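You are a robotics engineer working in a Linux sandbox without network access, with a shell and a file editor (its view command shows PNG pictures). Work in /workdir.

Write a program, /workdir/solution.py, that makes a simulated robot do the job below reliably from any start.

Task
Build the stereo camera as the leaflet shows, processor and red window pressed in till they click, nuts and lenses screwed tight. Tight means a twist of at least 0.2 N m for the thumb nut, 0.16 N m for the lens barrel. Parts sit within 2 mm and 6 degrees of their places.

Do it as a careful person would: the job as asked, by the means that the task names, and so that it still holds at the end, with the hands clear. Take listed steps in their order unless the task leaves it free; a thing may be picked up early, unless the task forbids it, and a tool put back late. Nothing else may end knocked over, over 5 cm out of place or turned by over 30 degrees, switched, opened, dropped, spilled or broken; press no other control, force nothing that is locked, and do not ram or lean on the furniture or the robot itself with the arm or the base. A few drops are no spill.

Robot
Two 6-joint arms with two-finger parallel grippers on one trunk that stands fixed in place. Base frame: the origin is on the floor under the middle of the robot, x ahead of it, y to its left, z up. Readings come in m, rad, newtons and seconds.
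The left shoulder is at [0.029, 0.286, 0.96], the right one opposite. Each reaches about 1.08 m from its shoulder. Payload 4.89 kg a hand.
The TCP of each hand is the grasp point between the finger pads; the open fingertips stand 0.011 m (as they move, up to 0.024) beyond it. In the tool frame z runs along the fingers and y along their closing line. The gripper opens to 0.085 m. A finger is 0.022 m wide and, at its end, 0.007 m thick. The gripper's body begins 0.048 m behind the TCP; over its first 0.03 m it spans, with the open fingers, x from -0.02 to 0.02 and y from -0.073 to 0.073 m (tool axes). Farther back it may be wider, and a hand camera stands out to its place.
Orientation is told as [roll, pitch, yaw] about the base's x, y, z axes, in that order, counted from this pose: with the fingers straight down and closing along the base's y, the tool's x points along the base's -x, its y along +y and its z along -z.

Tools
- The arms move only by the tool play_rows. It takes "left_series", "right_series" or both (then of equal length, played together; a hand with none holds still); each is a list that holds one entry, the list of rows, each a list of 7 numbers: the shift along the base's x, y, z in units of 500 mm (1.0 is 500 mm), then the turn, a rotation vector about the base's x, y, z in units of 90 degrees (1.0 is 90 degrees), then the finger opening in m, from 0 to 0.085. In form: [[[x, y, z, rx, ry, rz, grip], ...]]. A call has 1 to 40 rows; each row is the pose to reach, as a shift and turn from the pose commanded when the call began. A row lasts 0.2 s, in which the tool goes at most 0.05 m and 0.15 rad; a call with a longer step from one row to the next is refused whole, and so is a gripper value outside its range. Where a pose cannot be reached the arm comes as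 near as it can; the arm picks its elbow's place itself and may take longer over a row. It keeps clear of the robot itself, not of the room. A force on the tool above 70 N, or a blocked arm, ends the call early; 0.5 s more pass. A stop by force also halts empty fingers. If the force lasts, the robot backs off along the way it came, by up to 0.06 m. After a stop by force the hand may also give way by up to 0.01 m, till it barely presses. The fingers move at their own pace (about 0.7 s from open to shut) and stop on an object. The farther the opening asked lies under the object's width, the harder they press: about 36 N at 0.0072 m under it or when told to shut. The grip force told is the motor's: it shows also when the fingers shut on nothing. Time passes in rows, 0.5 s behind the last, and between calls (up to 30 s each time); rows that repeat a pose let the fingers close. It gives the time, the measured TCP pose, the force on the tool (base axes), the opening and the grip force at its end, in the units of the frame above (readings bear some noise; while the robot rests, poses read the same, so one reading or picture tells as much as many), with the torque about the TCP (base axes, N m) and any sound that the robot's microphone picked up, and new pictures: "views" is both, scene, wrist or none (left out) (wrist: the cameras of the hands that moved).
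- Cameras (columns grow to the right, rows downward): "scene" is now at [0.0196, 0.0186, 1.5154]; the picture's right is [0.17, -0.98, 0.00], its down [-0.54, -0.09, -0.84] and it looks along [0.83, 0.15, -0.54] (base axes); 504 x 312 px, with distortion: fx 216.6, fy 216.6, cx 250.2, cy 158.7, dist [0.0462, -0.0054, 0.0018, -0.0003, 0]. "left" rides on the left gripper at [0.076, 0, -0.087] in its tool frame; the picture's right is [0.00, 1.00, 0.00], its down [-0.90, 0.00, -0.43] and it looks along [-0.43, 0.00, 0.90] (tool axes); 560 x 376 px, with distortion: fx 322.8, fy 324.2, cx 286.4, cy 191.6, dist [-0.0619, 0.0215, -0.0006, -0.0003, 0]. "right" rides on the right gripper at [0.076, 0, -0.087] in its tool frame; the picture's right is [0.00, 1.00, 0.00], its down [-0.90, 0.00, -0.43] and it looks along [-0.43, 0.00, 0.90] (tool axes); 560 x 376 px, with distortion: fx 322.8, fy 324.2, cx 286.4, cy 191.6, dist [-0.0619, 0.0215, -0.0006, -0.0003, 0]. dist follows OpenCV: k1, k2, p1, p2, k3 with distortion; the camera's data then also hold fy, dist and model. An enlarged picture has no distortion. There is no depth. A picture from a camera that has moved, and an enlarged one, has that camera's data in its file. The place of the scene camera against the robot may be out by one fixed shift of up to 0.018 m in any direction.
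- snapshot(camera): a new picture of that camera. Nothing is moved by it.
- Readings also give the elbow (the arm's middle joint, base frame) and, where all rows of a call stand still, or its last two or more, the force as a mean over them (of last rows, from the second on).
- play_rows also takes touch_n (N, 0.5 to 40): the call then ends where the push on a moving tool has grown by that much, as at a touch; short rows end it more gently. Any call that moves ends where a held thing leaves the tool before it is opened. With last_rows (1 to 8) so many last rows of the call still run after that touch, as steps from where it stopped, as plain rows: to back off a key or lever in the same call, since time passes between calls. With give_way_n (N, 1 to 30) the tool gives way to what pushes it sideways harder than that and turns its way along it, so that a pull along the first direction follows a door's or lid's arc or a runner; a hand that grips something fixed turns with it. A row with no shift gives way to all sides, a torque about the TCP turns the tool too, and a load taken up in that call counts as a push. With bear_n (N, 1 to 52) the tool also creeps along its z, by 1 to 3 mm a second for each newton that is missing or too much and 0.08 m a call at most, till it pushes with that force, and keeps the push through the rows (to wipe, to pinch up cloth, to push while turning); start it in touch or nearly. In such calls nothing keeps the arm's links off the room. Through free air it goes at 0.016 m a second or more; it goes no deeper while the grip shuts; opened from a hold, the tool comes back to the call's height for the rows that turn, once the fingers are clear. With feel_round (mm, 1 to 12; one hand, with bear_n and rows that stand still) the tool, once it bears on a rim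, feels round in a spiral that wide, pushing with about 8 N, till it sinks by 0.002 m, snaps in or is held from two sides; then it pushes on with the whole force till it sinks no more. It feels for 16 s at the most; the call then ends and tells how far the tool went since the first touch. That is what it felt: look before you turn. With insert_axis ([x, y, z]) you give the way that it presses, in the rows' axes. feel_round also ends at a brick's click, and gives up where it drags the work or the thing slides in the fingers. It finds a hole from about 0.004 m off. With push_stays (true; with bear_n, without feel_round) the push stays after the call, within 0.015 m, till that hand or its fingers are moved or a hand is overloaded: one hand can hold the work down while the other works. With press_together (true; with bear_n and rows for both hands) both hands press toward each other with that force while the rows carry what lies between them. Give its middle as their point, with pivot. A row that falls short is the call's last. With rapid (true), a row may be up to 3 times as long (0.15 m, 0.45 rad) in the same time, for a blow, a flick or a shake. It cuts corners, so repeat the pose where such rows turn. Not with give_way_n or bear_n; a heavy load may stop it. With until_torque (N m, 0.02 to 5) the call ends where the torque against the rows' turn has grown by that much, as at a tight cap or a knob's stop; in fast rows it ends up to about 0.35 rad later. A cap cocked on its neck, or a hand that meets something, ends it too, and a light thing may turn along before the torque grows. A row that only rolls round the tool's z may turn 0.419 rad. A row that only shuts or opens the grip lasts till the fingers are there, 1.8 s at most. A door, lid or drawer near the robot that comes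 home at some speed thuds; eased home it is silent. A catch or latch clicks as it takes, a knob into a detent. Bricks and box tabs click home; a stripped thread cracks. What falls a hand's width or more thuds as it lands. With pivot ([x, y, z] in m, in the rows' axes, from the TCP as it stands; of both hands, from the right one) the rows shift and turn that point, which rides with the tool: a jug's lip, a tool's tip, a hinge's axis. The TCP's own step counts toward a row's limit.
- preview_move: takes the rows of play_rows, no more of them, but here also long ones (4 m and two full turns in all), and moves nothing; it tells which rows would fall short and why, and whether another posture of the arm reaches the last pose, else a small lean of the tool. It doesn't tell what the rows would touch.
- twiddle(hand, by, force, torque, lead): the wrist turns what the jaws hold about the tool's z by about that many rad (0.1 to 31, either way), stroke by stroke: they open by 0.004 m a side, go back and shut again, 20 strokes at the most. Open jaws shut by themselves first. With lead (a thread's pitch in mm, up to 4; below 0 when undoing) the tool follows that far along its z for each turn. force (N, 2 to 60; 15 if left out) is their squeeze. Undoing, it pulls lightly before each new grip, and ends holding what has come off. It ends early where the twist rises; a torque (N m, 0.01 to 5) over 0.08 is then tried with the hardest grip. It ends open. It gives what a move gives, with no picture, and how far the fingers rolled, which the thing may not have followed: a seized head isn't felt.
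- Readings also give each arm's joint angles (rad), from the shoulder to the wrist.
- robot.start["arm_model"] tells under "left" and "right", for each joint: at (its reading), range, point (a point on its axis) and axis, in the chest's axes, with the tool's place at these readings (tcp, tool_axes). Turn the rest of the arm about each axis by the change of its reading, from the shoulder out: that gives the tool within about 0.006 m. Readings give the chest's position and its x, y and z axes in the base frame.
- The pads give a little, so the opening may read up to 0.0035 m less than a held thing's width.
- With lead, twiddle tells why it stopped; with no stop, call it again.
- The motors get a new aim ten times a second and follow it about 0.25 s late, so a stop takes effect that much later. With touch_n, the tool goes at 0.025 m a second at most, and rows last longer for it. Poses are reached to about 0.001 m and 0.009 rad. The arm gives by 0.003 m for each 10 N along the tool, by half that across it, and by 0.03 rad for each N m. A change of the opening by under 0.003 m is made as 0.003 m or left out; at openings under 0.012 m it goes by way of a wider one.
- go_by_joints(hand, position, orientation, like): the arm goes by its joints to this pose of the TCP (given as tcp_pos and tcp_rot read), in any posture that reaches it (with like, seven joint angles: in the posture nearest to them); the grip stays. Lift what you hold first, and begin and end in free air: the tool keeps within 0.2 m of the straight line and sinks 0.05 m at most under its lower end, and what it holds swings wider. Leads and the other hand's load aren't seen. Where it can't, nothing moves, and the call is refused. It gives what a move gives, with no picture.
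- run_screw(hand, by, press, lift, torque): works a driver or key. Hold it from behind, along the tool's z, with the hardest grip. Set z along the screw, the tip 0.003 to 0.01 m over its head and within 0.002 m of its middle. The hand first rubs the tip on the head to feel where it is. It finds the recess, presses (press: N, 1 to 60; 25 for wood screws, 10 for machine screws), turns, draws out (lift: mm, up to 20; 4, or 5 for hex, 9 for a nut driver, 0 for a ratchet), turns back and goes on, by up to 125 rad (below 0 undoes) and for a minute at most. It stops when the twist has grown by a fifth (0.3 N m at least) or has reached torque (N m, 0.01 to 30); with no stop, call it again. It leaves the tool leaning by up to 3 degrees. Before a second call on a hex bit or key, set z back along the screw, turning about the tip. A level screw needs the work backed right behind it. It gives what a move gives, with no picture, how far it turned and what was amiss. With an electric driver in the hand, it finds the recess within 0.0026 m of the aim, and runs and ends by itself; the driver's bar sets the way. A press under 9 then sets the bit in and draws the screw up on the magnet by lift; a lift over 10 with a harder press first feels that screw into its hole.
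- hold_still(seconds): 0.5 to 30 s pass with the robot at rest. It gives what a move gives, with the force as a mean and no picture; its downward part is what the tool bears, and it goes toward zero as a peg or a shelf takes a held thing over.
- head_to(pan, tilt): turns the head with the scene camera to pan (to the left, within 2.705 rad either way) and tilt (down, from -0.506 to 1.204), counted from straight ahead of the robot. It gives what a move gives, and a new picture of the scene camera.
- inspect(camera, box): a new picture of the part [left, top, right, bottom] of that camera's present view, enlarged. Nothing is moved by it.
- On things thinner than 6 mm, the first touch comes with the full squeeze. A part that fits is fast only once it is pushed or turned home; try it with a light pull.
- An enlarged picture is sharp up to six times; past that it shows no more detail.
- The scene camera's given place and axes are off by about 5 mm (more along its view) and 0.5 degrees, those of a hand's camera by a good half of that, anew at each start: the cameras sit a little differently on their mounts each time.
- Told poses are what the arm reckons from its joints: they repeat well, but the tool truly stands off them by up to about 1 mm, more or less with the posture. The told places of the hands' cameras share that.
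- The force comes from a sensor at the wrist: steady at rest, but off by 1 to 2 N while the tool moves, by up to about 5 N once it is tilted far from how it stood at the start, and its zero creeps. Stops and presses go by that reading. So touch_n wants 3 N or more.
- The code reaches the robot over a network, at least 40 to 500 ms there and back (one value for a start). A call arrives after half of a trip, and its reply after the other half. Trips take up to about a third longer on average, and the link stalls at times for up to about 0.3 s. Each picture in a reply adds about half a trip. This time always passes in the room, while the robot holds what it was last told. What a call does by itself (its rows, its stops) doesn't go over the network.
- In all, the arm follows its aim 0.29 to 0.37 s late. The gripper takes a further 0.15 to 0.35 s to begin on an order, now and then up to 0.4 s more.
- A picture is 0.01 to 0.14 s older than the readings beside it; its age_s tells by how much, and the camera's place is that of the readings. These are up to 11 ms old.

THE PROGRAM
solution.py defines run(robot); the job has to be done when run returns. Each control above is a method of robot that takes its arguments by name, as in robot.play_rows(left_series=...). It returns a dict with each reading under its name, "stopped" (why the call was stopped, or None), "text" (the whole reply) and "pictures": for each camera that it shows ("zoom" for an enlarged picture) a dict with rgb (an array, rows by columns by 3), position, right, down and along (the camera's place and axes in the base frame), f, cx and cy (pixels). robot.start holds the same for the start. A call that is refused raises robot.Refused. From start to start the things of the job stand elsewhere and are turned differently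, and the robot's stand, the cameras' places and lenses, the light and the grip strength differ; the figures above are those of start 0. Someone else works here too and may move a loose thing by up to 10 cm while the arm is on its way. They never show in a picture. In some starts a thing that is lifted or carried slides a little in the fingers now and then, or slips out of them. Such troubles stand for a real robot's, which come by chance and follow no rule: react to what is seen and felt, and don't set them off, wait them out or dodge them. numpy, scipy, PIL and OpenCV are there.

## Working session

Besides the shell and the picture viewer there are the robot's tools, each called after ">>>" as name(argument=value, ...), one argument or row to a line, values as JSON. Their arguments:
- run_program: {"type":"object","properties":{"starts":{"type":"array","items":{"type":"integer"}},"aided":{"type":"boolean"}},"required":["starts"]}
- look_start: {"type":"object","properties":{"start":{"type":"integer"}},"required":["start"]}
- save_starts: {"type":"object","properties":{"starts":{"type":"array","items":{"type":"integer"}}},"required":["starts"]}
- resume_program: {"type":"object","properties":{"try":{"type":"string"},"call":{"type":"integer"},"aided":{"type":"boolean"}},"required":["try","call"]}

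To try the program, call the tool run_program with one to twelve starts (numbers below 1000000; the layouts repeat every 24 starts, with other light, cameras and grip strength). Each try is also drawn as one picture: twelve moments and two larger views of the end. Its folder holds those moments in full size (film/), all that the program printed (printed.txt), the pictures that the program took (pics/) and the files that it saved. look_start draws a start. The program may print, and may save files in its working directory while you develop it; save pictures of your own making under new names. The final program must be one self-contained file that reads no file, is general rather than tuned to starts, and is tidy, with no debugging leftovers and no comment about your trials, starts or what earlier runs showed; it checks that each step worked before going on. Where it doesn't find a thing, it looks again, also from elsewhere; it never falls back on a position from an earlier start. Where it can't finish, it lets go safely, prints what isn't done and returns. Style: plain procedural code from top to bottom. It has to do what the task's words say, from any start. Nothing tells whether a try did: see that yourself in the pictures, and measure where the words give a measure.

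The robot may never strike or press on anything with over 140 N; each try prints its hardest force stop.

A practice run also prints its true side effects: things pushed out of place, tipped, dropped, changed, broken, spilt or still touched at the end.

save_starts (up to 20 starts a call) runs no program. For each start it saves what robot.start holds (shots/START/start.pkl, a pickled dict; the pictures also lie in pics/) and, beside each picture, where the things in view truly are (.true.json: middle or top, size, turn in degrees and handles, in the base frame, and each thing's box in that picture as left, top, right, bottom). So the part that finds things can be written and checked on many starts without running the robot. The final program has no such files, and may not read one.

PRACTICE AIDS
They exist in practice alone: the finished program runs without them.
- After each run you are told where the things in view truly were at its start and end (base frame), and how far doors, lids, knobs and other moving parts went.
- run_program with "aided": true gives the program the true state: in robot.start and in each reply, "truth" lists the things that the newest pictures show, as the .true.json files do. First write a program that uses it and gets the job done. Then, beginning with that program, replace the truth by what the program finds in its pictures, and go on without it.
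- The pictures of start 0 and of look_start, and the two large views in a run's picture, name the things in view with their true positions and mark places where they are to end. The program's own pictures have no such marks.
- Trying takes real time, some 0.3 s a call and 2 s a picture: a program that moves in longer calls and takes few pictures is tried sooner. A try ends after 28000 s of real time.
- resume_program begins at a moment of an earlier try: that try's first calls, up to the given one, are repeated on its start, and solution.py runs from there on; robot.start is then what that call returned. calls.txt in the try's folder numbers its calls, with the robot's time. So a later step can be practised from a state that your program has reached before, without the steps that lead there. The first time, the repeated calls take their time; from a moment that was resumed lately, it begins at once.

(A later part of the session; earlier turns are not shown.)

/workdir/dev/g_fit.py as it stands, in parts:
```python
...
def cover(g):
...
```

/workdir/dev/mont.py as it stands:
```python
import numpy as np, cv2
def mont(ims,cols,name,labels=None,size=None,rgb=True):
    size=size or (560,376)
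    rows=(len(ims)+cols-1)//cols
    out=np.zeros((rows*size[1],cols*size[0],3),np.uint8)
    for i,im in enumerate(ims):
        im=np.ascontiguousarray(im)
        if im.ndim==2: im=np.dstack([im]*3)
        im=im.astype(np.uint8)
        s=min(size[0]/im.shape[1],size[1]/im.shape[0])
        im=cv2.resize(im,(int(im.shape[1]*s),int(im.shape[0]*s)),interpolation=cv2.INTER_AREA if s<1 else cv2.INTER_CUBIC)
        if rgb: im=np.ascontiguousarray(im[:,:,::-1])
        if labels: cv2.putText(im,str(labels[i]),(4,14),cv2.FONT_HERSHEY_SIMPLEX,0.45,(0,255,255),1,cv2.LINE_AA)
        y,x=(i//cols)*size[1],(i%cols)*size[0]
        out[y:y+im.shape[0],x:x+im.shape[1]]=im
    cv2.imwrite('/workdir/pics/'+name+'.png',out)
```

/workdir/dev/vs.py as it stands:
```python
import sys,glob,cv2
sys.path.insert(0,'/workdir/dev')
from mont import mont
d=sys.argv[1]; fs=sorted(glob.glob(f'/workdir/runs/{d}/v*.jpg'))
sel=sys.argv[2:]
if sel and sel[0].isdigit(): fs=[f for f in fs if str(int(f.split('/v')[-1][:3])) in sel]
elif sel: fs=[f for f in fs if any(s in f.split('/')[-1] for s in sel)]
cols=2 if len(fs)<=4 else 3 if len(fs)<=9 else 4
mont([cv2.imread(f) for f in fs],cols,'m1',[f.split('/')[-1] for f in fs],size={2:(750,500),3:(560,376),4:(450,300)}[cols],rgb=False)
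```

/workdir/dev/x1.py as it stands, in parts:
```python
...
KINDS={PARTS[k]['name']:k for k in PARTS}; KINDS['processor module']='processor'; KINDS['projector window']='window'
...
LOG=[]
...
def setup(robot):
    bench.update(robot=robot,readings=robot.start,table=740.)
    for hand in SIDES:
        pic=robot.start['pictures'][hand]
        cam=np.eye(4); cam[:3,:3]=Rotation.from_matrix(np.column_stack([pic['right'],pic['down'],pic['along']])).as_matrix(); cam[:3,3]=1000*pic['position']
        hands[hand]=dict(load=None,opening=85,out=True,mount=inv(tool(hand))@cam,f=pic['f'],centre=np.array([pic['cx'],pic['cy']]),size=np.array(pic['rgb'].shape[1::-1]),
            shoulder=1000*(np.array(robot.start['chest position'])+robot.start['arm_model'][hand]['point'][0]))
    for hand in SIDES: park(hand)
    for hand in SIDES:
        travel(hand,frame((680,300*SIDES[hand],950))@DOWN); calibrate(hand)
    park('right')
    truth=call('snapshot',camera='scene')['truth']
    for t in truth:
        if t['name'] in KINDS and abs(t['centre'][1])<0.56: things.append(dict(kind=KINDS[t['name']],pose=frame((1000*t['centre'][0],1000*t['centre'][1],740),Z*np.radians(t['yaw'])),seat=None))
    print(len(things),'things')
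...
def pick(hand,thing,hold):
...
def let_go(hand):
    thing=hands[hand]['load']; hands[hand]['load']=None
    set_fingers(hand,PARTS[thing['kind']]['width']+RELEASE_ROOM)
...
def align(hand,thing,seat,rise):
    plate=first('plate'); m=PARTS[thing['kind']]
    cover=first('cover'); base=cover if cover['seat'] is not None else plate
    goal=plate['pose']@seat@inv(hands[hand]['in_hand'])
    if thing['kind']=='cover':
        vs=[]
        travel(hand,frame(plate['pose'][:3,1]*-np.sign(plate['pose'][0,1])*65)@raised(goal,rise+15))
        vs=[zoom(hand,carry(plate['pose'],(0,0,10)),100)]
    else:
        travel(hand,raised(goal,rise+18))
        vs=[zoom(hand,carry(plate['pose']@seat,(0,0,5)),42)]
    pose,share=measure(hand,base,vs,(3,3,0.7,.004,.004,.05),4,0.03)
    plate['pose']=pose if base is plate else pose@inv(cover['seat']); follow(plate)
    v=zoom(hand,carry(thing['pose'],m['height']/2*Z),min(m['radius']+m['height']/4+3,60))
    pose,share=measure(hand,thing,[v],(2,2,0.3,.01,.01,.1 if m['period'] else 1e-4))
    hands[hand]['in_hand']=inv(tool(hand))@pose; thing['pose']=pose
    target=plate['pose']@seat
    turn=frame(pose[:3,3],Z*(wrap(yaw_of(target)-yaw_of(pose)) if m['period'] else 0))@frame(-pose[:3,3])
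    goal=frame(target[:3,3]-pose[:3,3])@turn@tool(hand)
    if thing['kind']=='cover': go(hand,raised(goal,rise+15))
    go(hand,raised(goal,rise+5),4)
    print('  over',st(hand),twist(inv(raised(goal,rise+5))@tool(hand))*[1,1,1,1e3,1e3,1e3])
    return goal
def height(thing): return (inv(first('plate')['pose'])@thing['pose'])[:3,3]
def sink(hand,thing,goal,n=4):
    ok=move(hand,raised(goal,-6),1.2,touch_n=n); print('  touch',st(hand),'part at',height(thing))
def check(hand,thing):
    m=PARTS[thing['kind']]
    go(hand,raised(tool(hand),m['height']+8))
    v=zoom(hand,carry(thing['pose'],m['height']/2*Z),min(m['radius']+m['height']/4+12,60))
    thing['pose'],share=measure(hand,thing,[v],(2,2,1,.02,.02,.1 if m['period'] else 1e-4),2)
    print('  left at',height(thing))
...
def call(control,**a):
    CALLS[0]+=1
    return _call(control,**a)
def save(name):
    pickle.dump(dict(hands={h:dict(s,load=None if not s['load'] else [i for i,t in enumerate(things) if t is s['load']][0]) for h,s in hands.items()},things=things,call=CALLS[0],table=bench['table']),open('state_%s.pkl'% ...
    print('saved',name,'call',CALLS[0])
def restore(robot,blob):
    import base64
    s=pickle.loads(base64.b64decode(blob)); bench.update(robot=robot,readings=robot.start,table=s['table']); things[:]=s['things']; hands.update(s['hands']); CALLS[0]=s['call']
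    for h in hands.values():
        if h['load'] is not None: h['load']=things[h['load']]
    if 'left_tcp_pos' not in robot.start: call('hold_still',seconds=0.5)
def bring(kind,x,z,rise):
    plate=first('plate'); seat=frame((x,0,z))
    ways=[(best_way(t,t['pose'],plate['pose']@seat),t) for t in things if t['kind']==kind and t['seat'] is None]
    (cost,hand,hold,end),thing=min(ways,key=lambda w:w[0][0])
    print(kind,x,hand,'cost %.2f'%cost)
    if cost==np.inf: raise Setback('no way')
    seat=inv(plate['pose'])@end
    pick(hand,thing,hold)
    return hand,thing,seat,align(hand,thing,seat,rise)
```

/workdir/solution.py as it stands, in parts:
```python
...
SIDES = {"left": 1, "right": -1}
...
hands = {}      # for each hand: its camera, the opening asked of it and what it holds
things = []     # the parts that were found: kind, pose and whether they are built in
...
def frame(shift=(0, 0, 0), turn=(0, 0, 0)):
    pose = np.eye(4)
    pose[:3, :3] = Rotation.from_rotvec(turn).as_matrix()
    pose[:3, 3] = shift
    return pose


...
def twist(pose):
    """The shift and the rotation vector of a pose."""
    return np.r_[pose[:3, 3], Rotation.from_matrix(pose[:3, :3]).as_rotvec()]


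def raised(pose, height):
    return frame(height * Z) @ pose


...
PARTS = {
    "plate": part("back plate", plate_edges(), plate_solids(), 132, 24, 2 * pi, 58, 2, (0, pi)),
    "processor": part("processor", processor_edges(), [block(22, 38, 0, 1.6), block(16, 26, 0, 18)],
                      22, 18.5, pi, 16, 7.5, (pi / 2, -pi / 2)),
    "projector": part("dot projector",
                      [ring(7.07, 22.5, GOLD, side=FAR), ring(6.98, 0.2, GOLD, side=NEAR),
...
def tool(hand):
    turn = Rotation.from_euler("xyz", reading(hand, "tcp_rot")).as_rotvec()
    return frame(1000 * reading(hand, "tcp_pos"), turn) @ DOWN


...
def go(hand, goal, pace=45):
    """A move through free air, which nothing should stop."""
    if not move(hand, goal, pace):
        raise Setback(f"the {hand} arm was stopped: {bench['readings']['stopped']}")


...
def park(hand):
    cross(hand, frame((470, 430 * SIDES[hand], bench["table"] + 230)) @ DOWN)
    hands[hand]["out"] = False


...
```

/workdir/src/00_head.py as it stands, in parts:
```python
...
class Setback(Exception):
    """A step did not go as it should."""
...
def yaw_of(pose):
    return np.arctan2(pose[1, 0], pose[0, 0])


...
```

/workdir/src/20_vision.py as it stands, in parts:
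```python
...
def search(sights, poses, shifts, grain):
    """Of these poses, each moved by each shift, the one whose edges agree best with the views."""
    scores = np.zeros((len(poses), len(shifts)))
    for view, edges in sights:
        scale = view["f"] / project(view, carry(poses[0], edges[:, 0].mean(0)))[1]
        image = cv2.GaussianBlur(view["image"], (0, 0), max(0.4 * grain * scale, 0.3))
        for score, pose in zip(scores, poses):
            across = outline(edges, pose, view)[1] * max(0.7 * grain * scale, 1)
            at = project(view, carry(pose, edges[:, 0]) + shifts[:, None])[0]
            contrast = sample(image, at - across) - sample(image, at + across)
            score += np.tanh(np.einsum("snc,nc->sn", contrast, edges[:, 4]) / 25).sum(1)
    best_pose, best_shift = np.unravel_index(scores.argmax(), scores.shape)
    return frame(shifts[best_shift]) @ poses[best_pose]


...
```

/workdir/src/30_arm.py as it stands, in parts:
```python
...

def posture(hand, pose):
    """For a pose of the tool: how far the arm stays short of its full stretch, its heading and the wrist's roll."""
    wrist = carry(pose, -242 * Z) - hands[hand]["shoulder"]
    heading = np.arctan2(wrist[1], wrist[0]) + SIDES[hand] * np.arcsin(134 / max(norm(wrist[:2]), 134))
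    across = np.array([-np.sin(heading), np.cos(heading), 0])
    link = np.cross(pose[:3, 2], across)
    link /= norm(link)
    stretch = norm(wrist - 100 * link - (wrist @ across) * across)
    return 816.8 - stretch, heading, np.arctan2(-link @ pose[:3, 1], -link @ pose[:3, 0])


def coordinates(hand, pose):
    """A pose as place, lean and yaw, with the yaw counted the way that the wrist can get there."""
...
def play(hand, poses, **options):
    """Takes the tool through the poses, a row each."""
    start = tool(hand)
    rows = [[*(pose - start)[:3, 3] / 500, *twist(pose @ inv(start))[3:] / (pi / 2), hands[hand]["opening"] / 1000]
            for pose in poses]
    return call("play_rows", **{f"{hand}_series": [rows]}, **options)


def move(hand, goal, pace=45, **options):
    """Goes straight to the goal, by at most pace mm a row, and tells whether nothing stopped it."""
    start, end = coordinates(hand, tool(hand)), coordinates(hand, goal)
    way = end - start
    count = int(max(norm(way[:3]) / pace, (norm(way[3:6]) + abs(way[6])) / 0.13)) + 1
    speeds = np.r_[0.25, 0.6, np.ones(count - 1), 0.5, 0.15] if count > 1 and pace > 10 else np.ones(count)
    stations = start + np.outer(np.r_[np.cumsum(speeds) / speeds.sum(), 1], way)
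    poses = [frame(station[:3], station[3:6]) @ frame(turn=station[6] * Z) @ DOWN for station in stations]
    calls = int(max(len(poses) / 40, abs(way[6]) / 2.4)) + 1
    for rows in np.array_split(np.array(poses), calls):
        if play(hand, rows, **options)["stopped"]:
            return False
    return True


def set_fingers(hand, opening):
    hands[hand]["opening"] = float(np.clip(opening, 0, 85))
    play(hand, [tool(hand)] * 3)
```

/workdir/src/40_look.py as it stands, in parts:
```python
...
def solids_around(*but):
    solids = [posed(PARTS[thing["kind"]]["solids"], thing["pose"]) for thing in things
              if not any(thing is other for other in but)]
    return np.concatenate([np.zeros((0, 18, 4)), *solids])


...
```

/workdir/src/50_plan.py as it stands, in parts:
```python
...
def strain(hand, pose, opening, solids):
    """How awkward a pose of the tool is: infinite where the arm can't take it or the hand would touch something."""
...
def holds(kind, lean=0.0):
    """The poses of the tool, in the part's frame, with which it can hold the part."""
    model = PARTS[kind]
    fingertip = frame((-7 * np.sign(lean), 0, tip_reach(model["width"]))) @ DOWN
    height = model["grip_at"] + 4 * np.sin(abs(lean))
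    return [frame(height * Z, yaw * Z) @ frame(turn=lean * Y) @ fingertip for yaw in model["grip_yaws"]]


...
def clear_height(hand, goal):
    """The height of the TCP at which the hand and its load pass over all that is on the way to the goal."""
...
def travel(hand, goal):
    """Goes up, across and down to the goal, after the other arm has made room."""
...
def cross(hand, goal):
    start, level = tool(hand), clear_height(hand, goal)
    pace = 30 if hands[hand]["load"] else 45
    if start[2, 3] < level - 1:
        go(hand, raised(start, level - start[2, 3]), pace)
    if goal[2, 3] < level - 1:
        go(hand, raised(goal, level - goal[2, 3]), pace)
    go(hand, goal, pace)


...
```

>>> run_program(
  starts=[2],
  aided=true,
)

```text
start 2: the program ran to its end; ended at 338 s after 215 calls; force stops 0; side effects: none; picture: runs/010_start2/film.png
truly, at the start (base frame, m): back plate middle [0.776, 0.258, 0.752], turned 79.0 degrees; sensor board middle [0.678, 0.325, 0.747], turned 118.0 degrees; filter cell middle [0.707, 0.445, 0.747], turned 59.0 degrees; sensor board middle [0.647, -0.24, 0.747], turned 7.0 degrees; filter cell middle [0.654, 0.175, 0.747], turned -49.0 degrees; dot projector middle [0.726, -0.173, 0.752], turned -31.0 degrees; front cover middle [0.911, 0.097, 0.757], turned 88.0 degrees; processor module middle [0.857, 0.429, 0.749], turned -100.0 degrees; thumb nut middle [0.911, 0.327, 0.747], turned 56.0 degrees; thumb nut middle [0.762, -0.217, 0.747], turned 82.0 degrees; projector window middle [0.711, -0.001, 0.748], turned -56.0 degrees; lens barrel middle [0.92, 0.434, 0.756], turned -161.0 degrees; lens barrel middle [0.647, 0.048, 0.756], turned -138.0 degrees
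truly, at the end (base frame, m): back plate middle [0.776, 0.258, 0.752], turned 79.0 degrees; sensor board middle [0.678, 0.325, 0.747], turned 118.0 degrees; filter cell middle [0.707, 0.445, 0.747], turned 59.0 degrees; sensor board middle [0.647, -0.24, 0.747], turned 7.0 degrees; filter cell middle [0.654, 0.175, 0.747], turned -49.0 degrees; dot projector middle [0.726, -0.173, 0.752], turned -31.0 degrees; front cover middle [0.911, 0.097, 0.757], turned 88.0 degrees; processor module middle [0.857, 0.429, 0.749], turned -100.0 degrees; thumb nut middle [0.911, 0.327, 0.747], turned 56.0 degrees; thumb nut middle [0.762, -0.217, 0.747], turned 82.0 degrees; projector window middle [0.711, -0.001, 0.748], turned -56.0 degrees; lens barrel middle [0.92, 0.434, 0.756], turned -161.0 degrees; lens barrel middle [0.647, 0.048, 0.756], turned -138.0 degrees; leaflet middle [1.171, 0.037, 0.873], turned -91.0 degrees
13 things
('left', 'long') mean [-0.33 -0.16  0.14 -1.28  1.16 -0.32] sd [0.28 0.27 0.31 2.69 1.86 2.23]
('left', 'wait') mean [-0.31 -0.16  0.19 -1.52  1.09  0.08] sd [0.27 0.25 0.26 2.43 1.85 2.28]
('left', '1x3') mean [-0.35 -0.13  0.29 -1.3   1.27  0.28] sd [0.22 0.2  0.16 2.33 1.84 2.04]
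('left', '3x2') mean [-0.28 -0.13  0.28 -1.44  1.    0.28] sd [0.32 0.27 0.18 2.13 1.67 2.04]
('left', '1x6') mean [-0.33 -0.12  0.36 -1.48  1.18  0.28] sd [0.31 0.27 0.22 2.49 1.87 2.04]
('left', '4x1.2') mean [-0.3  -0.16  0.39 -1.34  1.18  0.28] sd [0.3  0.23 0.21 2.26 1.82 2.04]
('left', '3x4') mean [-0.3  -0.14  0.32 -1.48  1.18  0.28] sd [0.33 0.34 0.2  2.49 1.87 2.04]
('left', 'updown') mean [-0.32 -0.09  0.33 -1.48  1.18  0.28] sd [0.32 0.29 0.23 2.49 1.87 2.04]
('left', '1x12') mean [-0.41 -0.15  0.49 -1.29  1.14  0.28] sd [0.38 0.28 0.24 2.41 1.6  2.04]
('left', 'side') mean [-0.26 -0.04  0.35 -1.52  1.09  0.08] sd [0.25 0.3  0.15 2.43 1.85 2.28]
('right', 'long') mean [-0.1  -0.24  0.27  0.96  1.04 -0.23] sd [0.17 0.16 0.18 2.26 2.55 1.87]
('right', 'wait') mean [-0.07 -0.25  0.29  0.84  0.52 -0.63] sd [0.16 0.19 0.18 2.35 2.34 1.73]
('right', '1x3') mean [-0.05 -0.28  0.19  0.84  0.52 -0.63] sd [0.17 0.2  0.08 2.35 2.34 1.73]
('right', '3x2') mean [-0.04 -0.26  0.17  0.84  0.52 -0.63] sd [0.26 0.28 0.19 2.35 2.34 1.73]
('right', '1x6') mean [-0.04 -0.23  0.1   0.84  0.52 -0.63] sd [0.19 0.23 0.15 2.35 2.34 1.73]
('right', '4x1.2') mean [-0.01 -0.16  0.24  0.73  0.68 -0.63] sd [0.22 0.25 0.22 2.22 2.55 1.73]
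('right', '3x4') mean [ 0.02 -0.18  0.15  0.89  0.8  -0.63] sd [0.17 0.25 0.23 2.36 2.23 1.73]
('right', 'updown') mean [ 0.02 -0.13  0.18  0.84  0.52 -0.63] sd [0.2  0.28 0.16 2.35 2.34 1.73]
('right', '1x12') mean [-0.17 -0.2   0.2   0.84  0.52 -0.63] sd [0.23 0.26 0.14 2.35 2.34 1.73]
('right', 'side') mean [-0.16 -0.39  0.15  0.84  0.52 -0.63] sd [0.32 0.32 0.11 2.35 2.34 1.73]
```

```bash
cd /workdir && python3 - <<'E'
import pickle,numpy as np
np.set_printoptions(suppress=True,linewidth=200,precision=1)
r=pickle.load(open('runs/010_start2/res.pkl','rb'))
for k in (2,3,4):
    for n in ('long','wait','1x3','3x2','1x6','4x1.2','3x4','updown','1x12','side'): print(k,n.ljust(7),r['left',n][k],r['right',n][k])
E
```

```text
2 long    [-0.4 -0.3 -0.5 -3.3  1.5 -0.2] [-0.2 -0.2  0.5  2.  -0.   0.3]
2 wait    [-0.3 -0.3 -0.4 -3.3  1.5 -0.2] [-0.2 -0.2  0.4  2.  -0.  -1.7]
2 1x3     [-0.3 -0.1  0.4 -3.3  1.5 -0.2] [-0.3 -0.3  0.3  2.  -0.  -1.7]
2 3x2     [-0.4 -0.2  0.5 -3.3  1.5 -0.2] [-0.3 -0.3  0.1  2.  -0.  -1.7]
2 1x6     [-0.3 -0.3  0.6 -3.3  1.5 -0.2] [-0.4 -0.2  0.2  2.  -0.  -1.7]
2 4x1.2   [-0.6 -0.3  0.5 -3.3  1.5 -0.2] [-0.3 -0.1  0.4  2.  -0.  -1.7]
2 3x4     [-0.4 -0.1  0.2 -3.3  1.5 -0.2] [-0.1 -0.1  0.4  2.  -0.  -1.7]
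2 updown  [-0.4 -0.2  0.1 -3.3  1.5 -0.2] [ 0.  -0.   0.4  2.  -0.  -1.7]
2 1x12    [-0.6 -0.1  0.3 -3.3  1.5 -0.2] [-0.1  0.2  0.1  2.  -0.  -1.7]
2 side    [-0.  -0.3  0.2 -3.3  1.5 -0.2] [ 0.2 -0.3  0.   2.  -0.  -1.7]
3 long    [-0.6 -0.1  0.5 -4.5  0.1  1. ] [-0.4 -0.2  0.3  1.6  1.2 -2.5]
3 wait    [-0.6 -0.2  0.4 -4.5  0.1  1. ] [-0.3 -0.3  0.3  1.2 -1.6 -2.5]
3 1x3     [-0.7 -0.1  0.4 -2.7  1.   1. ] [-0.3 -0.3  0.2  1.2 -1.6 -2.5]
3 3x2     [-0.7 -0.1  0.  -2.7  1.   1. ] [-0.3 -0.3  0.1  1.2 -1.6 -2.5]
3 1x6     [-0.8 -0.2  0.8 -4.5  0.1  1. ] [-0.2 -0.3 -0.2  1.2 -1.6 -2.5]
3 4x1.2   [-0.6 -0.1  0.4 -2.7  1.   1. ] [-0.1 -0.2  0.7  1.2 -1.6 -2.5]
3 3x4     [-0.8 -0.3  0.3 -4.5  0.1  1. ] [-0.1 -0.2  0.1  1.6  1.2 -2.5]
3 updown  [-0.8 -0.3  0.2 -4.5  0.1  1. ] [-0.1 -0.1  0.2  1.2 -1.6 -2.5]
3 1x12    [-0.6 -0.3  0.5 -2.7  1.   1. ] [-0.  -0.1  0.4  1.2 -1.6 -2.5]
3 side    [ 0.  -0.5  0.1 -4.5  0.1  1. ] [-0.  -0.2  0.2  1.2 -1.6 -2.5]
4 long    [-0.1 -0.5  0.1  3.   2.1  0.7] [-0.1 -0.2  0.4 -4.1  1.2  2.3]
4 wait    [-0.1 -0.5  0.2  2.6  1.1  0.7] [-0.  -0.1  0.3 -4.1  1.2  2.3]
4 1x3     [-0.1 -0.3  0.1  3.   2.1  0.7] [ 0.1 -0.3  0.3 -4.1  1.2  2.3]
4 3x2     [-0.2 -0.4  0.1  2.6  1.1  0.7] [ 0.2 -0.2  0.4 -4.1  1.2  2.3]
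4 1x6     [-0.1 -0.6  0.1  3.   2.1  0.7] [ 0.1 -0.2  0.  -4.1  1.2  2.3]
4 4x1.2   [-0.2 -0.5  0.3  2.6  1.1  0.7] [-0.2 -0.1  0.1 -4.1  1.2  2.3]
4 3x4     [ 0.1 -0.7  0.1  3.   2.1  0.7] [-0.1 -0.2  0.1 -4.1  1.2  2.3]
4 updown  [-0.1  0.1  0.4  3.   2.1  0.7] [-0.2 -0.1  0.3 -4.1  1.2  2.3]
4 1x12    [-0.7 -0.   0.9  3.5  0.8  0.7] [-0.2 -0.1  0.1 -4.1  1.2  2.3]
4 side    [-0.   0.1  0.6  2.6  1.1  0.7] [-0.6 -0.5  0.1 -4.1  1.2  2.3]
```

```bash
cd /workdir && python3 - <<'E'
s=open('dev/x1.py').read()
s=s.replace('''    go(hand,raised(goal,rise+5),4)
''','''    go(hand,raised(goal,rise+6),4); go(hand,raised(goal,rise+3),4)
''').replace("twist(inv(raised(goal,rise+5))@tool(hand))","twist(inv(raised(goal,rise+3))@tool(hand))")
s=s.replace('def bring(kind,x,z,rise):','''def refresh():
    for hand in SIDES: hands[hand]['load']=None; park(hand)
    truth=call('snapshot',camera='scene')['truth']
    things[:]=[t for t in things if t['seat'] is not None or t['kind']=='plate']
    built=list(things)
    for t in truth:
        if t['name'] in KINDS and abs(t['centre'][1])<0.56:
            k=KINDS[t['name']]; p=1000*np.array(t['centre'])
            if any(b['kind']==k and norm(b['pose'][:2,3]-p[:2])<5 for b in built): continue
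            if t['tilt']>3 or abs(p[2]-740-PARTS[k]['height']/2)>2: print('ODD',t)
            things.append(dict(kind=k,pose=frame((p[0],p[1],740),Z*np.radians(t['yaw'])),seat=None))
def bring(*a):
    for i in range(4):
        try: return bring1(*a)
        except Setback as e: print('SETBACK',e); refresh()
def bring1(kind,x,z,rise):''')
open('dev/x1.py','w').write(s)
E
cat > dev/mk.py <<'E'
import sys,base64,glob,pickle
parts=sorted(glob.glob('/workdir/src/[0-5]*.py'))+['/workdir/dev/x1.py',sys.argv[1]]
s=''.join(open(p).read() for p in parts)
if len(sys.argv)>2:
    b=open(sys.argv[2],'rb').read(); s+='\nBLOB=%r\n'%base64.b64encode(b).decode(); print('call',pickle.loads(b)['call'])
open('/workdir/solution.py','w').write(s)
E
cat > dev/x1b.py <<'E'
def body(robot):
    restore(robot,BLOB)
    for kind,x,z,rise in (('board',55,11.1,8),('board',-55,11.1,8),('filter',55,14,11),('filter',-55,14,11),('cover',0,10,28)):
        hand,thing,seat,goal=bring(kind,x,z,rise)
        sink(hand,thing,goal); seat[2,3]=height(thing)[2]; let_go(hand); thing['seat']=seat; check(hand,thing)
        save(kind+str(x))
    hand,thing,seat,goal=bring('nut',113,14.3,10)
    sink(hand,thing,goal); save('nut_on')
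def run(robot):
    try: body(robot)
    finally: pickle.dump(LOG,open('log.pkl','wb'))
E
python3 dev/mk.py dev/x1b.py runs/009_start2/state_projector18.pkl
```

```text
call 62
```

>>> resume_program(
  try="009_start2",
  call=62,
  aided=true,
)

```text
start 2: the program crashed; ended at 157 s after 49 calls; force stops 0; side effects: none; picture: runs/011_start2/film.png
truly, at the start (base frame, m): back plate middle [0.776, 0.258, 0.752], turned 79.0 degrees; sensor board middle [0.678, 0.325, 0.747], turned 118.0 degrees; filter cell middle [0.707, 0.445, 0.747], turned 59.0 degrees; sensor board middle [0.647, -0.24, 0.747], turned 7.0 degrees; filter cell middle [0.654, 0.175, 0.747], turned -49.0 degrees; dot projector middle [0.726, -0.173, 0.752], turned -31.0 degrees; front cover middle [0.911, 0.097, 0.757], turned 88.0 degrees; processor module middle [0.857, 0.429, 0.749], turned -100.0 degrees; thumb nut middle [0.911, 0.327, 0.747], turned 56.0 degrees; thumb nut middle [0.762, -0.217, 0.747], turned 82.0 degrees; projector window middle [0.711, -0.001, 0.748], turned -56.0 degrees; lens barrel middle [0.92, 0.434, 0.756], turned -161.0 degrees; lens barrel middle [0.647, 0.048, 0.756], turned -138.0 degrees
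truly, at the end (base frame, m): back plate middle [0.777, 0.258, 0.752], turned 79.0 degrees; sensor board middle [0.787, 0.305, 0.763], turned 78.0 degrees; filter cell middle [0.707, 0.445, 0.747], turned 59.0 degrees; sensor board middle [0.68, -0.306, 0.747], turned 17.0 degrees; filter cell middle [0.654, 0.175, 0.747], turned -49.0 degrees; front cover middle [0.911, 0.097, 0.757], turned 88.0 degrees; processor module middle [0.773, 0.239, 0.762], turned -101.0 degrees; thumb nut middle [0.911, 0.327, 0.747], turned 56.0 degrees; thumb nut middle [0.762, -0.217, 0.747], turned 82.0 degrees; projector window middle [0.711, -0.001, 0.748], turned -56.0 degrees; lens barrel middle [0.92, 0.434, 0.756], turned -161.0 degrees; lens barrel middle [0.647, 0.048, 0.756], turned -138.0 degrees
6.08 -0.39 -0.18] [0.01 0.03 0.06] z 740.10
   see 5 board share 0.94 d [0.06 0.03 0.02] [ 0.11 -0.12 -0.04] z 777.87
  over t 130 p [787.3 304.9 790.2] F [ 0.4 -0.2  0.2] T [0.   0.06 0.  ] gap 24.8  [-0.73  0.6   0.14  0.    0.   -0.39]
  touch t 132 p [786.6 304.8 786.2] F [ 0.  -0.1  0.9] T [0.   0.02 0.  ] gap 24.8 stopped in row 6 (left hand): the force on the tool changed by as much as was asked; the c part at [54.45 -0.22 17.96]
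   see 6 board share 0.57 d [ 1.1  -0.03 -1.23] [ 0.16 -0.08  0.36] z 756.94
  left at [55.56 -0.24 16.74]
saved board55 call 94
board -55 left cost 3.08
   see 7 board share 0.08 d [3.93 7.85 0.02] [ 0.   -0.   10.27] z 740.02
SETBACK not seen
ODD {'name': 'dot projector', 'centre': [0.78, 0.275, 0.762], 'size': [0.014, 0.014, 0.024], 'yaw': 64.0, 'tilt': 0, 'foot_top_z': [0.75, 0.774]}
ODD {'name': 'processor module', 'centre': [0.773, 0.239, 0.762], 'size': [0.022, 0.038, 0.019], 'yaw': -101.0, 'tilt': 0, 'foot_top_z': [0.752, 0.771]}
board -55 right cost inf
SETBACK no way
ODD {'name': 'dot projector', 'centre': [0.78, 0.275, 0.762], 'size': [0.014, 0.014, 0.024], 'yaw': 64.0, 'tilt': 0, 'foot_top_z': [0.75, 0.774]}
ODD {'name': 'processor module', 'centre': [0.773, 0.239, 0.762], 'size': [0.022, 0.038, 0.019], 'yaw': -101.0, 'tilt': 0, 'foot_top_z': [0.752, 0.771]}
board -55 right cost inf
SETBACK no way
ODD {'name': 'dot projector', 'centre': [0.78, 0.275, 0.762], 'size': [0.014, 0.014, 0.024], 'yaw': 64.0, 'tilt': 0, 'foot_top_z': [0.75, 0.774]}
ODD {'name': 'processor module', 'centre': [0.773, 0.239, 0.762], 'size': [0.022, 0.038, 0.019], 'yaw': -101.0, 'tilt': 0, 'foot_top_z': [0.752, 0.771]}
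board -55 right cost inf
SETBACK no way
ODD {'name': 'dot projector', 'centre': [0.78, 0.275, 0.762], 'size': [0.014, 0.014, 0.024], 'yaw': 64.0, 'tilt': 0, 'foot_top_z': [0.75, 0.774]}
ODD {'name': 'processor module', 'centre': [0.773, 0.239, 0.762], 'size': [0.022, 0.038, 0.019], 'yaw': -101.0, 'tilt': 0, 'foot_top_z': [0.752, 0.771]}
Traceback (most recent call last):
  File "solution.py", line 724, in run
    try: body(robot)
         ~~~~^^^^^^^
  File "solution.py", line 718, in body
    hand,thing,seat,goal=bring(kind,x,z,rise)
    ^^^^^^^^^^^^^^^^^^^^
TypeError: cannot unpack non-iterable NoneType object
```

```bash
cd /workdir && cut -c1-220 runs/011_start2/printed.txt | head -22; python3 dev/vs.py 011_start2
```

```text
board 55 left cost 1.56
   see 0 board share 1.00 d [-0.04  0.54  0.01] [ 0.07 -0.04  0.22] z 740.01
  at grasp True t 100 p [677.5 325.5 767.5] F [0.  0.1 0.3] T [-0.02  0.03 -0.02] gap 40.8  [ 0.48  0.62  0.31 -2.66 -6.2  -2.75]
  shut t 102 p [677.5 325.4 767.7] F [0.2 0.4 0.9] T [-0.1   0.07 -0.01] gap 24.8  21.7
   see 1 board share 0.94 d [ 0.41 -0.38  0.04] [ 0.01 -0.01 -0.29] z 740.05
  in hand [ 0.27  0.    0.15 -0.75 -6.52 -7.83]
SETBACK the left arm was stopped: stopped in row 5 (left hand): the held thing left the tool; the commanded pose is now the measured one
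board 55 left cost 1.68
   see 2 board share 0.99 d [0.51 0.44 0.07] [ 0.03 -0.04  0.34] z 740.07
  at grasp True t 119 p [693.6 321.4 767.9] F [-0.5 -0.3 -0.5] T [ 0.03 -0.05 -0.02] gap 41.5  [-0.07  0.05 -0.03  6.82 -0.8   4.32]
  shut t 121 p [693.4 321.3 768.1] F [-0.3  0.3  0.5] T [-0.04 -0.03 -0.03] gap 24.8  21.4
   see 3 board share 0.94 d [ 0.04  0.29 -0.03] [ 0.04 -0.04  0.05] z 740.05
  in hand [-0.19  0.06 -0.26  1.62 -4.8  -1.83]
   see 4 plate share 0.95 d [-6.08 -0.39 -0.18] [0.01 0.03 0.06] z 740.10
   see 5 board share 0.94 d [0.06 0.03 0.02] [ 0.11 -0.12 -0.04] z 777.87
  over t 130 p [787.3 304.9 790.2] F [ 0.4 -0.2  0.2] T [0.   0.06 0.  ] gap 24.8  [-0.73  0.6   0.14  0.    0.   -0.39]
  touch t 132 p [786.6 304.8 786.2] F [ 0.  -0.1  0.9] T [0.   0.02 0.  ] gap 24.8 stopped in row 6 (left hand): the force on the tool changed by as much as was asked; the c part at [54.45 -0.22 17.96]
   see 6 board share 0.57 d [ 1.1  -0.03 -1.23] [ 0.16 -0.08  0.36] z 756.94
  left at [55.56 -0.24 16.74]
saved board55 call 94
board -55 left cost 3.08
   see 7 board share 0.08 d [3.93 7.85 0.02] [ 0.   -0.   10.27] z 740.02
```

View /workdir/pics/m1.png

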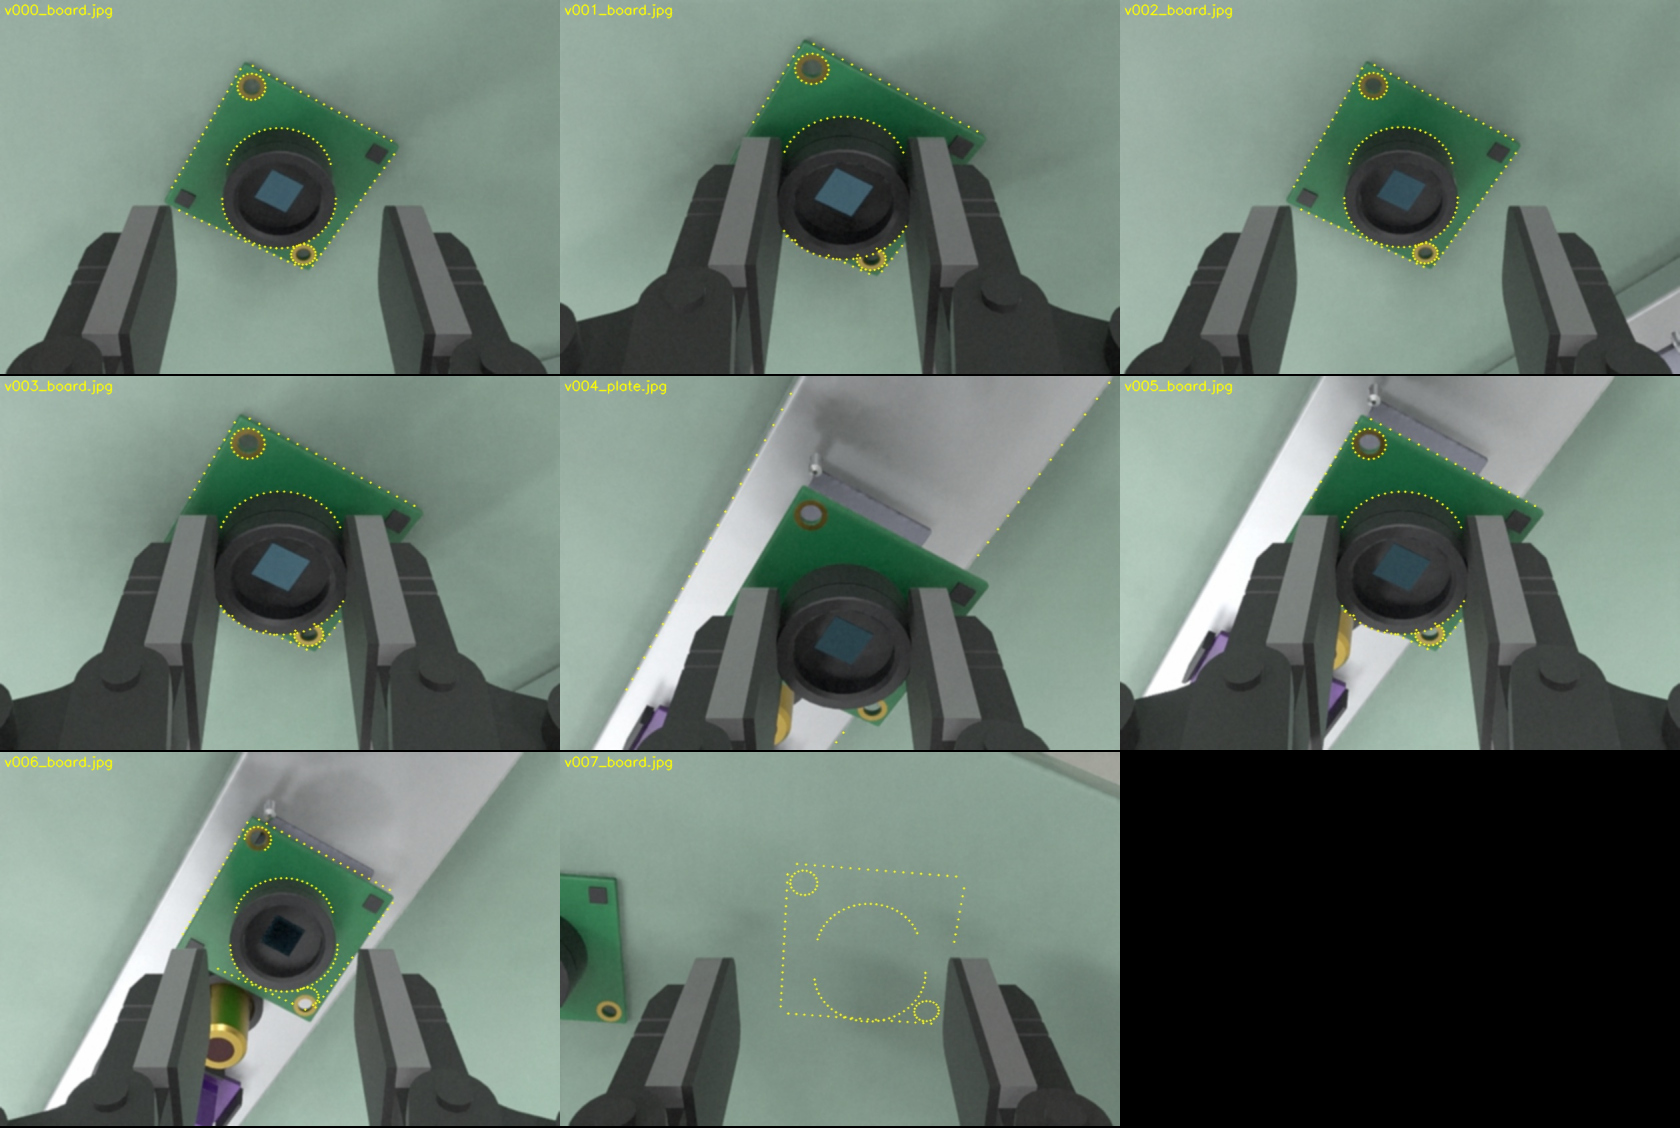

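```bash
cd /workdir && python3 - <<'E'
s=open('src/30_arm.py').read()
s=s.replace('''def posture(hand, pose):''','''def aim(hand):
    """Where the tool is, turned as it was told to be: the wrist doesn't follow the finest corrections."""
    pose = tool(hand)
    pose[:3, :3] = hands[hand]["turn"]
    return pose


def posture(hand, pose):''')
s=s.replace('''    start = tool(hand)
    rows =''','''    start = aim(hand)
    rows =''')
s=s.replace('''    return call("play_rows", **{f"{hand}_series": [rows]}, **options)
''','''    reply = call("play_rows", **{f"{hand}_series": [rows]}, **options)
    as_told = not reply["stopped"] or ("row's line" in reply["stopped"] and norm(rows[-1][3:6]) < 1e-3)
    hands[hand]["turn"] = (poses[-1] if as_told else tool(hand))[:3, :3]
    return reply
''')
s=s.replace("coordinates(hand, tool(hand)), coordinates(hand, goal)","coordinates(hand, aim(hand)), coordinates(hand, goal)").replace("play(hand, [tool(hand)] * 3)","play(hand, [aim(hand)] * 3)")
open('src/30_arm.py','w').write(s)
s=open('src/50_plan.py').read()
s=s.replace("start, level = tool(hand), clear_height","start, level = aim(hand), clear_height")
s=s.replace('pace = 30 if','pace = 24 if')
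open('src/50_plan.py','w').write(s)
s=open('src/20_vision.py').read()
s=s.replace('''    scores = np.zeros((len(poses), len(shifts)))
''','''    scores = np.tile(-0.3 * norm(shifts, axis=1), (len(poses), 1))
''')
open('src/20_vision.py','w').write(s)
s=open('dev/x1.py').read()
s=s.replace("hands[hand]=dict(load=None,","hands[hand]=dict(turn=tool(hand)[:3,:3],load=None,")
s=s.replace("raised(tool(hand),m['height']+8)","raised(aim(hand),m['height']+8)")
s=s.replace("@turn@tool(hand)","@turn@aim(hand)")
s=s.replace("base=cover if cover['seat'] is not None else plate","base=cover if cover['seat'] is not None else plate\n    if thing['kind']=='filter': base=next(t for t in things if t['kind']=='board' and t['seat'] is not None and abs(t['seat'][0,3]-seat[0,3])<5)")
s=s.replace("travel(hand,raised(goal,rise+18))","back=raised(goal,rise+18)@frame((-m['radius']-18,0,0)); travel(hand,raised(back,max(0,clear_height(hand,back)-back[2,3])))")
s=s.replace("plate['pose']=pose if base is plate else pose@inv(cover['seat'])","plate['pose']=pose if base is plate else pose@inv(base['seat'])")
s=s.replace("    if thing['kind']=='cover': go(hand,raised(goal,rise+15))\n","    go(hand,raised(goal,tool(hand)[2,3]-goal[2,3]),20)\n")
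s=s.replace("twist(inv(raised(goal,rise+3))@tool(hand))*[1,1,1,1e3,1e3,1e3]","(inv(target)@thing['pose'])[:3,3],'%.1f mrad'%(1000*yaw_of(inv(target)@thing['pose']))")
s=s.replace("    if 'left_tcp_pos' not in robot.start: call('hold_still',seconds=0.5)","    if 'left_tcp_pos' not in robot.start: call('hold_still',seconds=0.5)\n    for h in hands: hands[h].setdefault('turn',tool(h)[:3,:3])")
s=s.replace("if any(b['kind']==k and norm(b['pose'][:2,3]-p[:2])<5 for b in built): continue","if any(b['kind']==k and norm(b['pose'][:2,3]-p[:2])<9 for b in built): continue")
s=s.replace("    if cost==np.inf: raise Setback('no way')\n","""    if cost==np.inf:
        hand='right' if thing['pose'][1,3]<0 else 'left'; m=PARTS[kind]; sol=solids_around(thing)
        hold=min(holds(kind),key=lambda h:strain(hand,thing['pose']@h,m['width']+16,sol))
        pick(hand,thing,hold); end=thing['pose'].copy(); end[:2,3]=(690,-70)
        travel(hand,raised(end@inv(hands[hand]['in_hand']),6)); move(hand,raised(aim(hand),-9),1.2,touch_n=4); let_go(hand)
        return bring1(kind,x,z,rise)
""")
open('dev/x1.py','w').write(s)
E
python3 dev/mk.py dev/x1b.py runs/009_start2/state_projector18.pkl
```

```text
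call 62
```

>>> resume_program(
  try="009_start2",
  call=62,
  aided=true,
)

```text
start 2: the program crashed; ended at 1463 s after 981 calls; force stops 0; side effects: sh filter0 is still touched; picture: runs/012_start2/film.png
truly, at the start (base frame, m): back plate middle [0.776, 0.258, 0.752], turned 79.0 degrees; sensor board middle [0.678, 0.325, 0.747], turned 118.0 degrees; filter cell middle [0.707, 0.445, 0.747], turned 59.0 degrees; sensor board middle [0.647, -0.24, 0.747], turned 7.0 degrees; filter cell middle [0.654, 0.175, 0.747], turned -49.0 degrees; dot projector middle [0.726, -0.173, 0.752], turned -31.0 degrees; front cover middle [0.911, 0.097, 0.757], turned 88.0 degrees; processor module middle [0.857, 0.429, 0.749], turned -100.0 degrees; thumb nut middle [0.911, 0.327, 0.747], turned 56.0 degrees; thumb nut middle [0.762, -0.217, 0.747], turned 82.0 degrees; projector window middle [0.711, -0.001, 0.748], turned -56.0 degrees; lens barrel middle [0.92, 0.434, 0.756], turned -161.0 degrees; lens barrel middle [0.647, 0.048, 0.756], turned -138.0 degrees
truly, at the end (base frame, m): back plate middle [0.777, 0.258, 0.752], turned 79.0 degrees; sensor board middle [0.788, 0.312, 0.759], turned 79.0 degrees; filter cell middle [0.687, -0.064, 0.747], turned 50.0 degrees; sensor board middle [0.766, 0.204, 0.759], turned -102.0 degrees; dot projector middle [0.78, 0.275, 0.762], turned 64.0 degrees; front cover middle [0.911, 0.097, 0.757], turned 88.0 degrees; processor module middle [0.773, 0.239, 0.762], turned -101.0 degrees; thumb nut middle [0.911, 0.327, 0.747], turned 56.0 degrees; thumb nut middle [0.762, -0.217, 0.747], turned 82.0 degrees; projector window middle [0.711, -0.001, 0.748], turned -56.0 degrees; lens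 barrel middle [0.92, 0.434, 0.756], turned -161.0 degrees; lens barrel middle [0.647, 0.048, 0.756], turned -138.0 degrees
d pose is now the measured one
Traceback (most recent call last):
  File "solution.py", line 716, in bring
    try: return bring1(*a)
                ~~~~~~^^^^
  File "solution.py", line 728, in bring1
    return bring1(kind,x,z,rise)
  File "solution.py", line 728, in bring1
    return bring1(kind,x,z,rise)
  File "solution.py", line 728, in bring1
    return bring1(kind,x,z,rise)
  File "solution.py", line 727, in bring1
    travel(hand,raised(end@inv(hands[hand]['in_hand']),6)); move(hand,raised(aim(hand),-9),1.2,touch_n=4); let_go(hand)
    ~~~~~~^^^^^^^^^^^^^^^^^^^^^^^^^^^^^^^^^^^^^^^^^^^^^^^^
  File "solution.py", line 571, in travel
    cross(hand, goal)
    ~~~~~^^^^^^^^^^^^
  File "solution.py", line 581, in cross
    go(hand, goal, pace)
    ~~^^^^^^^^^^^^^^^^^^
  File "solution.py", line 562, in go
    raise Setback(f"the {hand} arm was stopped: {bench['readings']['stopped']}")
<run_path>.Setback: the right arm was stopped: stopped in row 2 (right hand): the held thing left the tool; the commanded pose is now the measured one

During handling of the above exception, another exception occurred:

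Traceback (most recent call last):
  File "solution.py", line 741, in run
    try: body(robot)
         ~~~~^^^^^^^
  File "solution.py", line 735, in body
    hand,thing,seat,goal=bring(kind,x,z,rise)
                         ~~~~~^^^^^^^^^^^^^^^
  File "solution.py", line 717, in bring
    except Setback as e: print('SETBACK',e); refresh()
                                             ~~~~~~~^^
  File "solution.py", line 704, in refresh
    for hand in SIDES: hands[hand]['load']=None; park(hand)
                                                 ~~~~^^^^^^
  File "solution.py", line 585, in park
    cross(hand, frame((470, 430 * SIDES[hand], bench["table"] + 230)) @ DOWN)
    ~~~~~^^^^^^^^^^^^^^^^^^^^^^^^^^^^^^^^^^^^^^^^^^^^^^^^^^^^^^^^^^^^^^^^^^^^
  File "solution.py", line 581, in cross
    go(hand, goal, pace)
    ~~^^^^^^^^^^^^^^^^^^
  File "solution.py", line 562, in go
    raise Setback(f"the {hand} arm was stopped: {bench['readings']['stopped']}")
<run_path>.Setback: the left arm was stopped: stopped in row 1 (right hand): the held thing left the tool; the commanded pose is now the measured one
```

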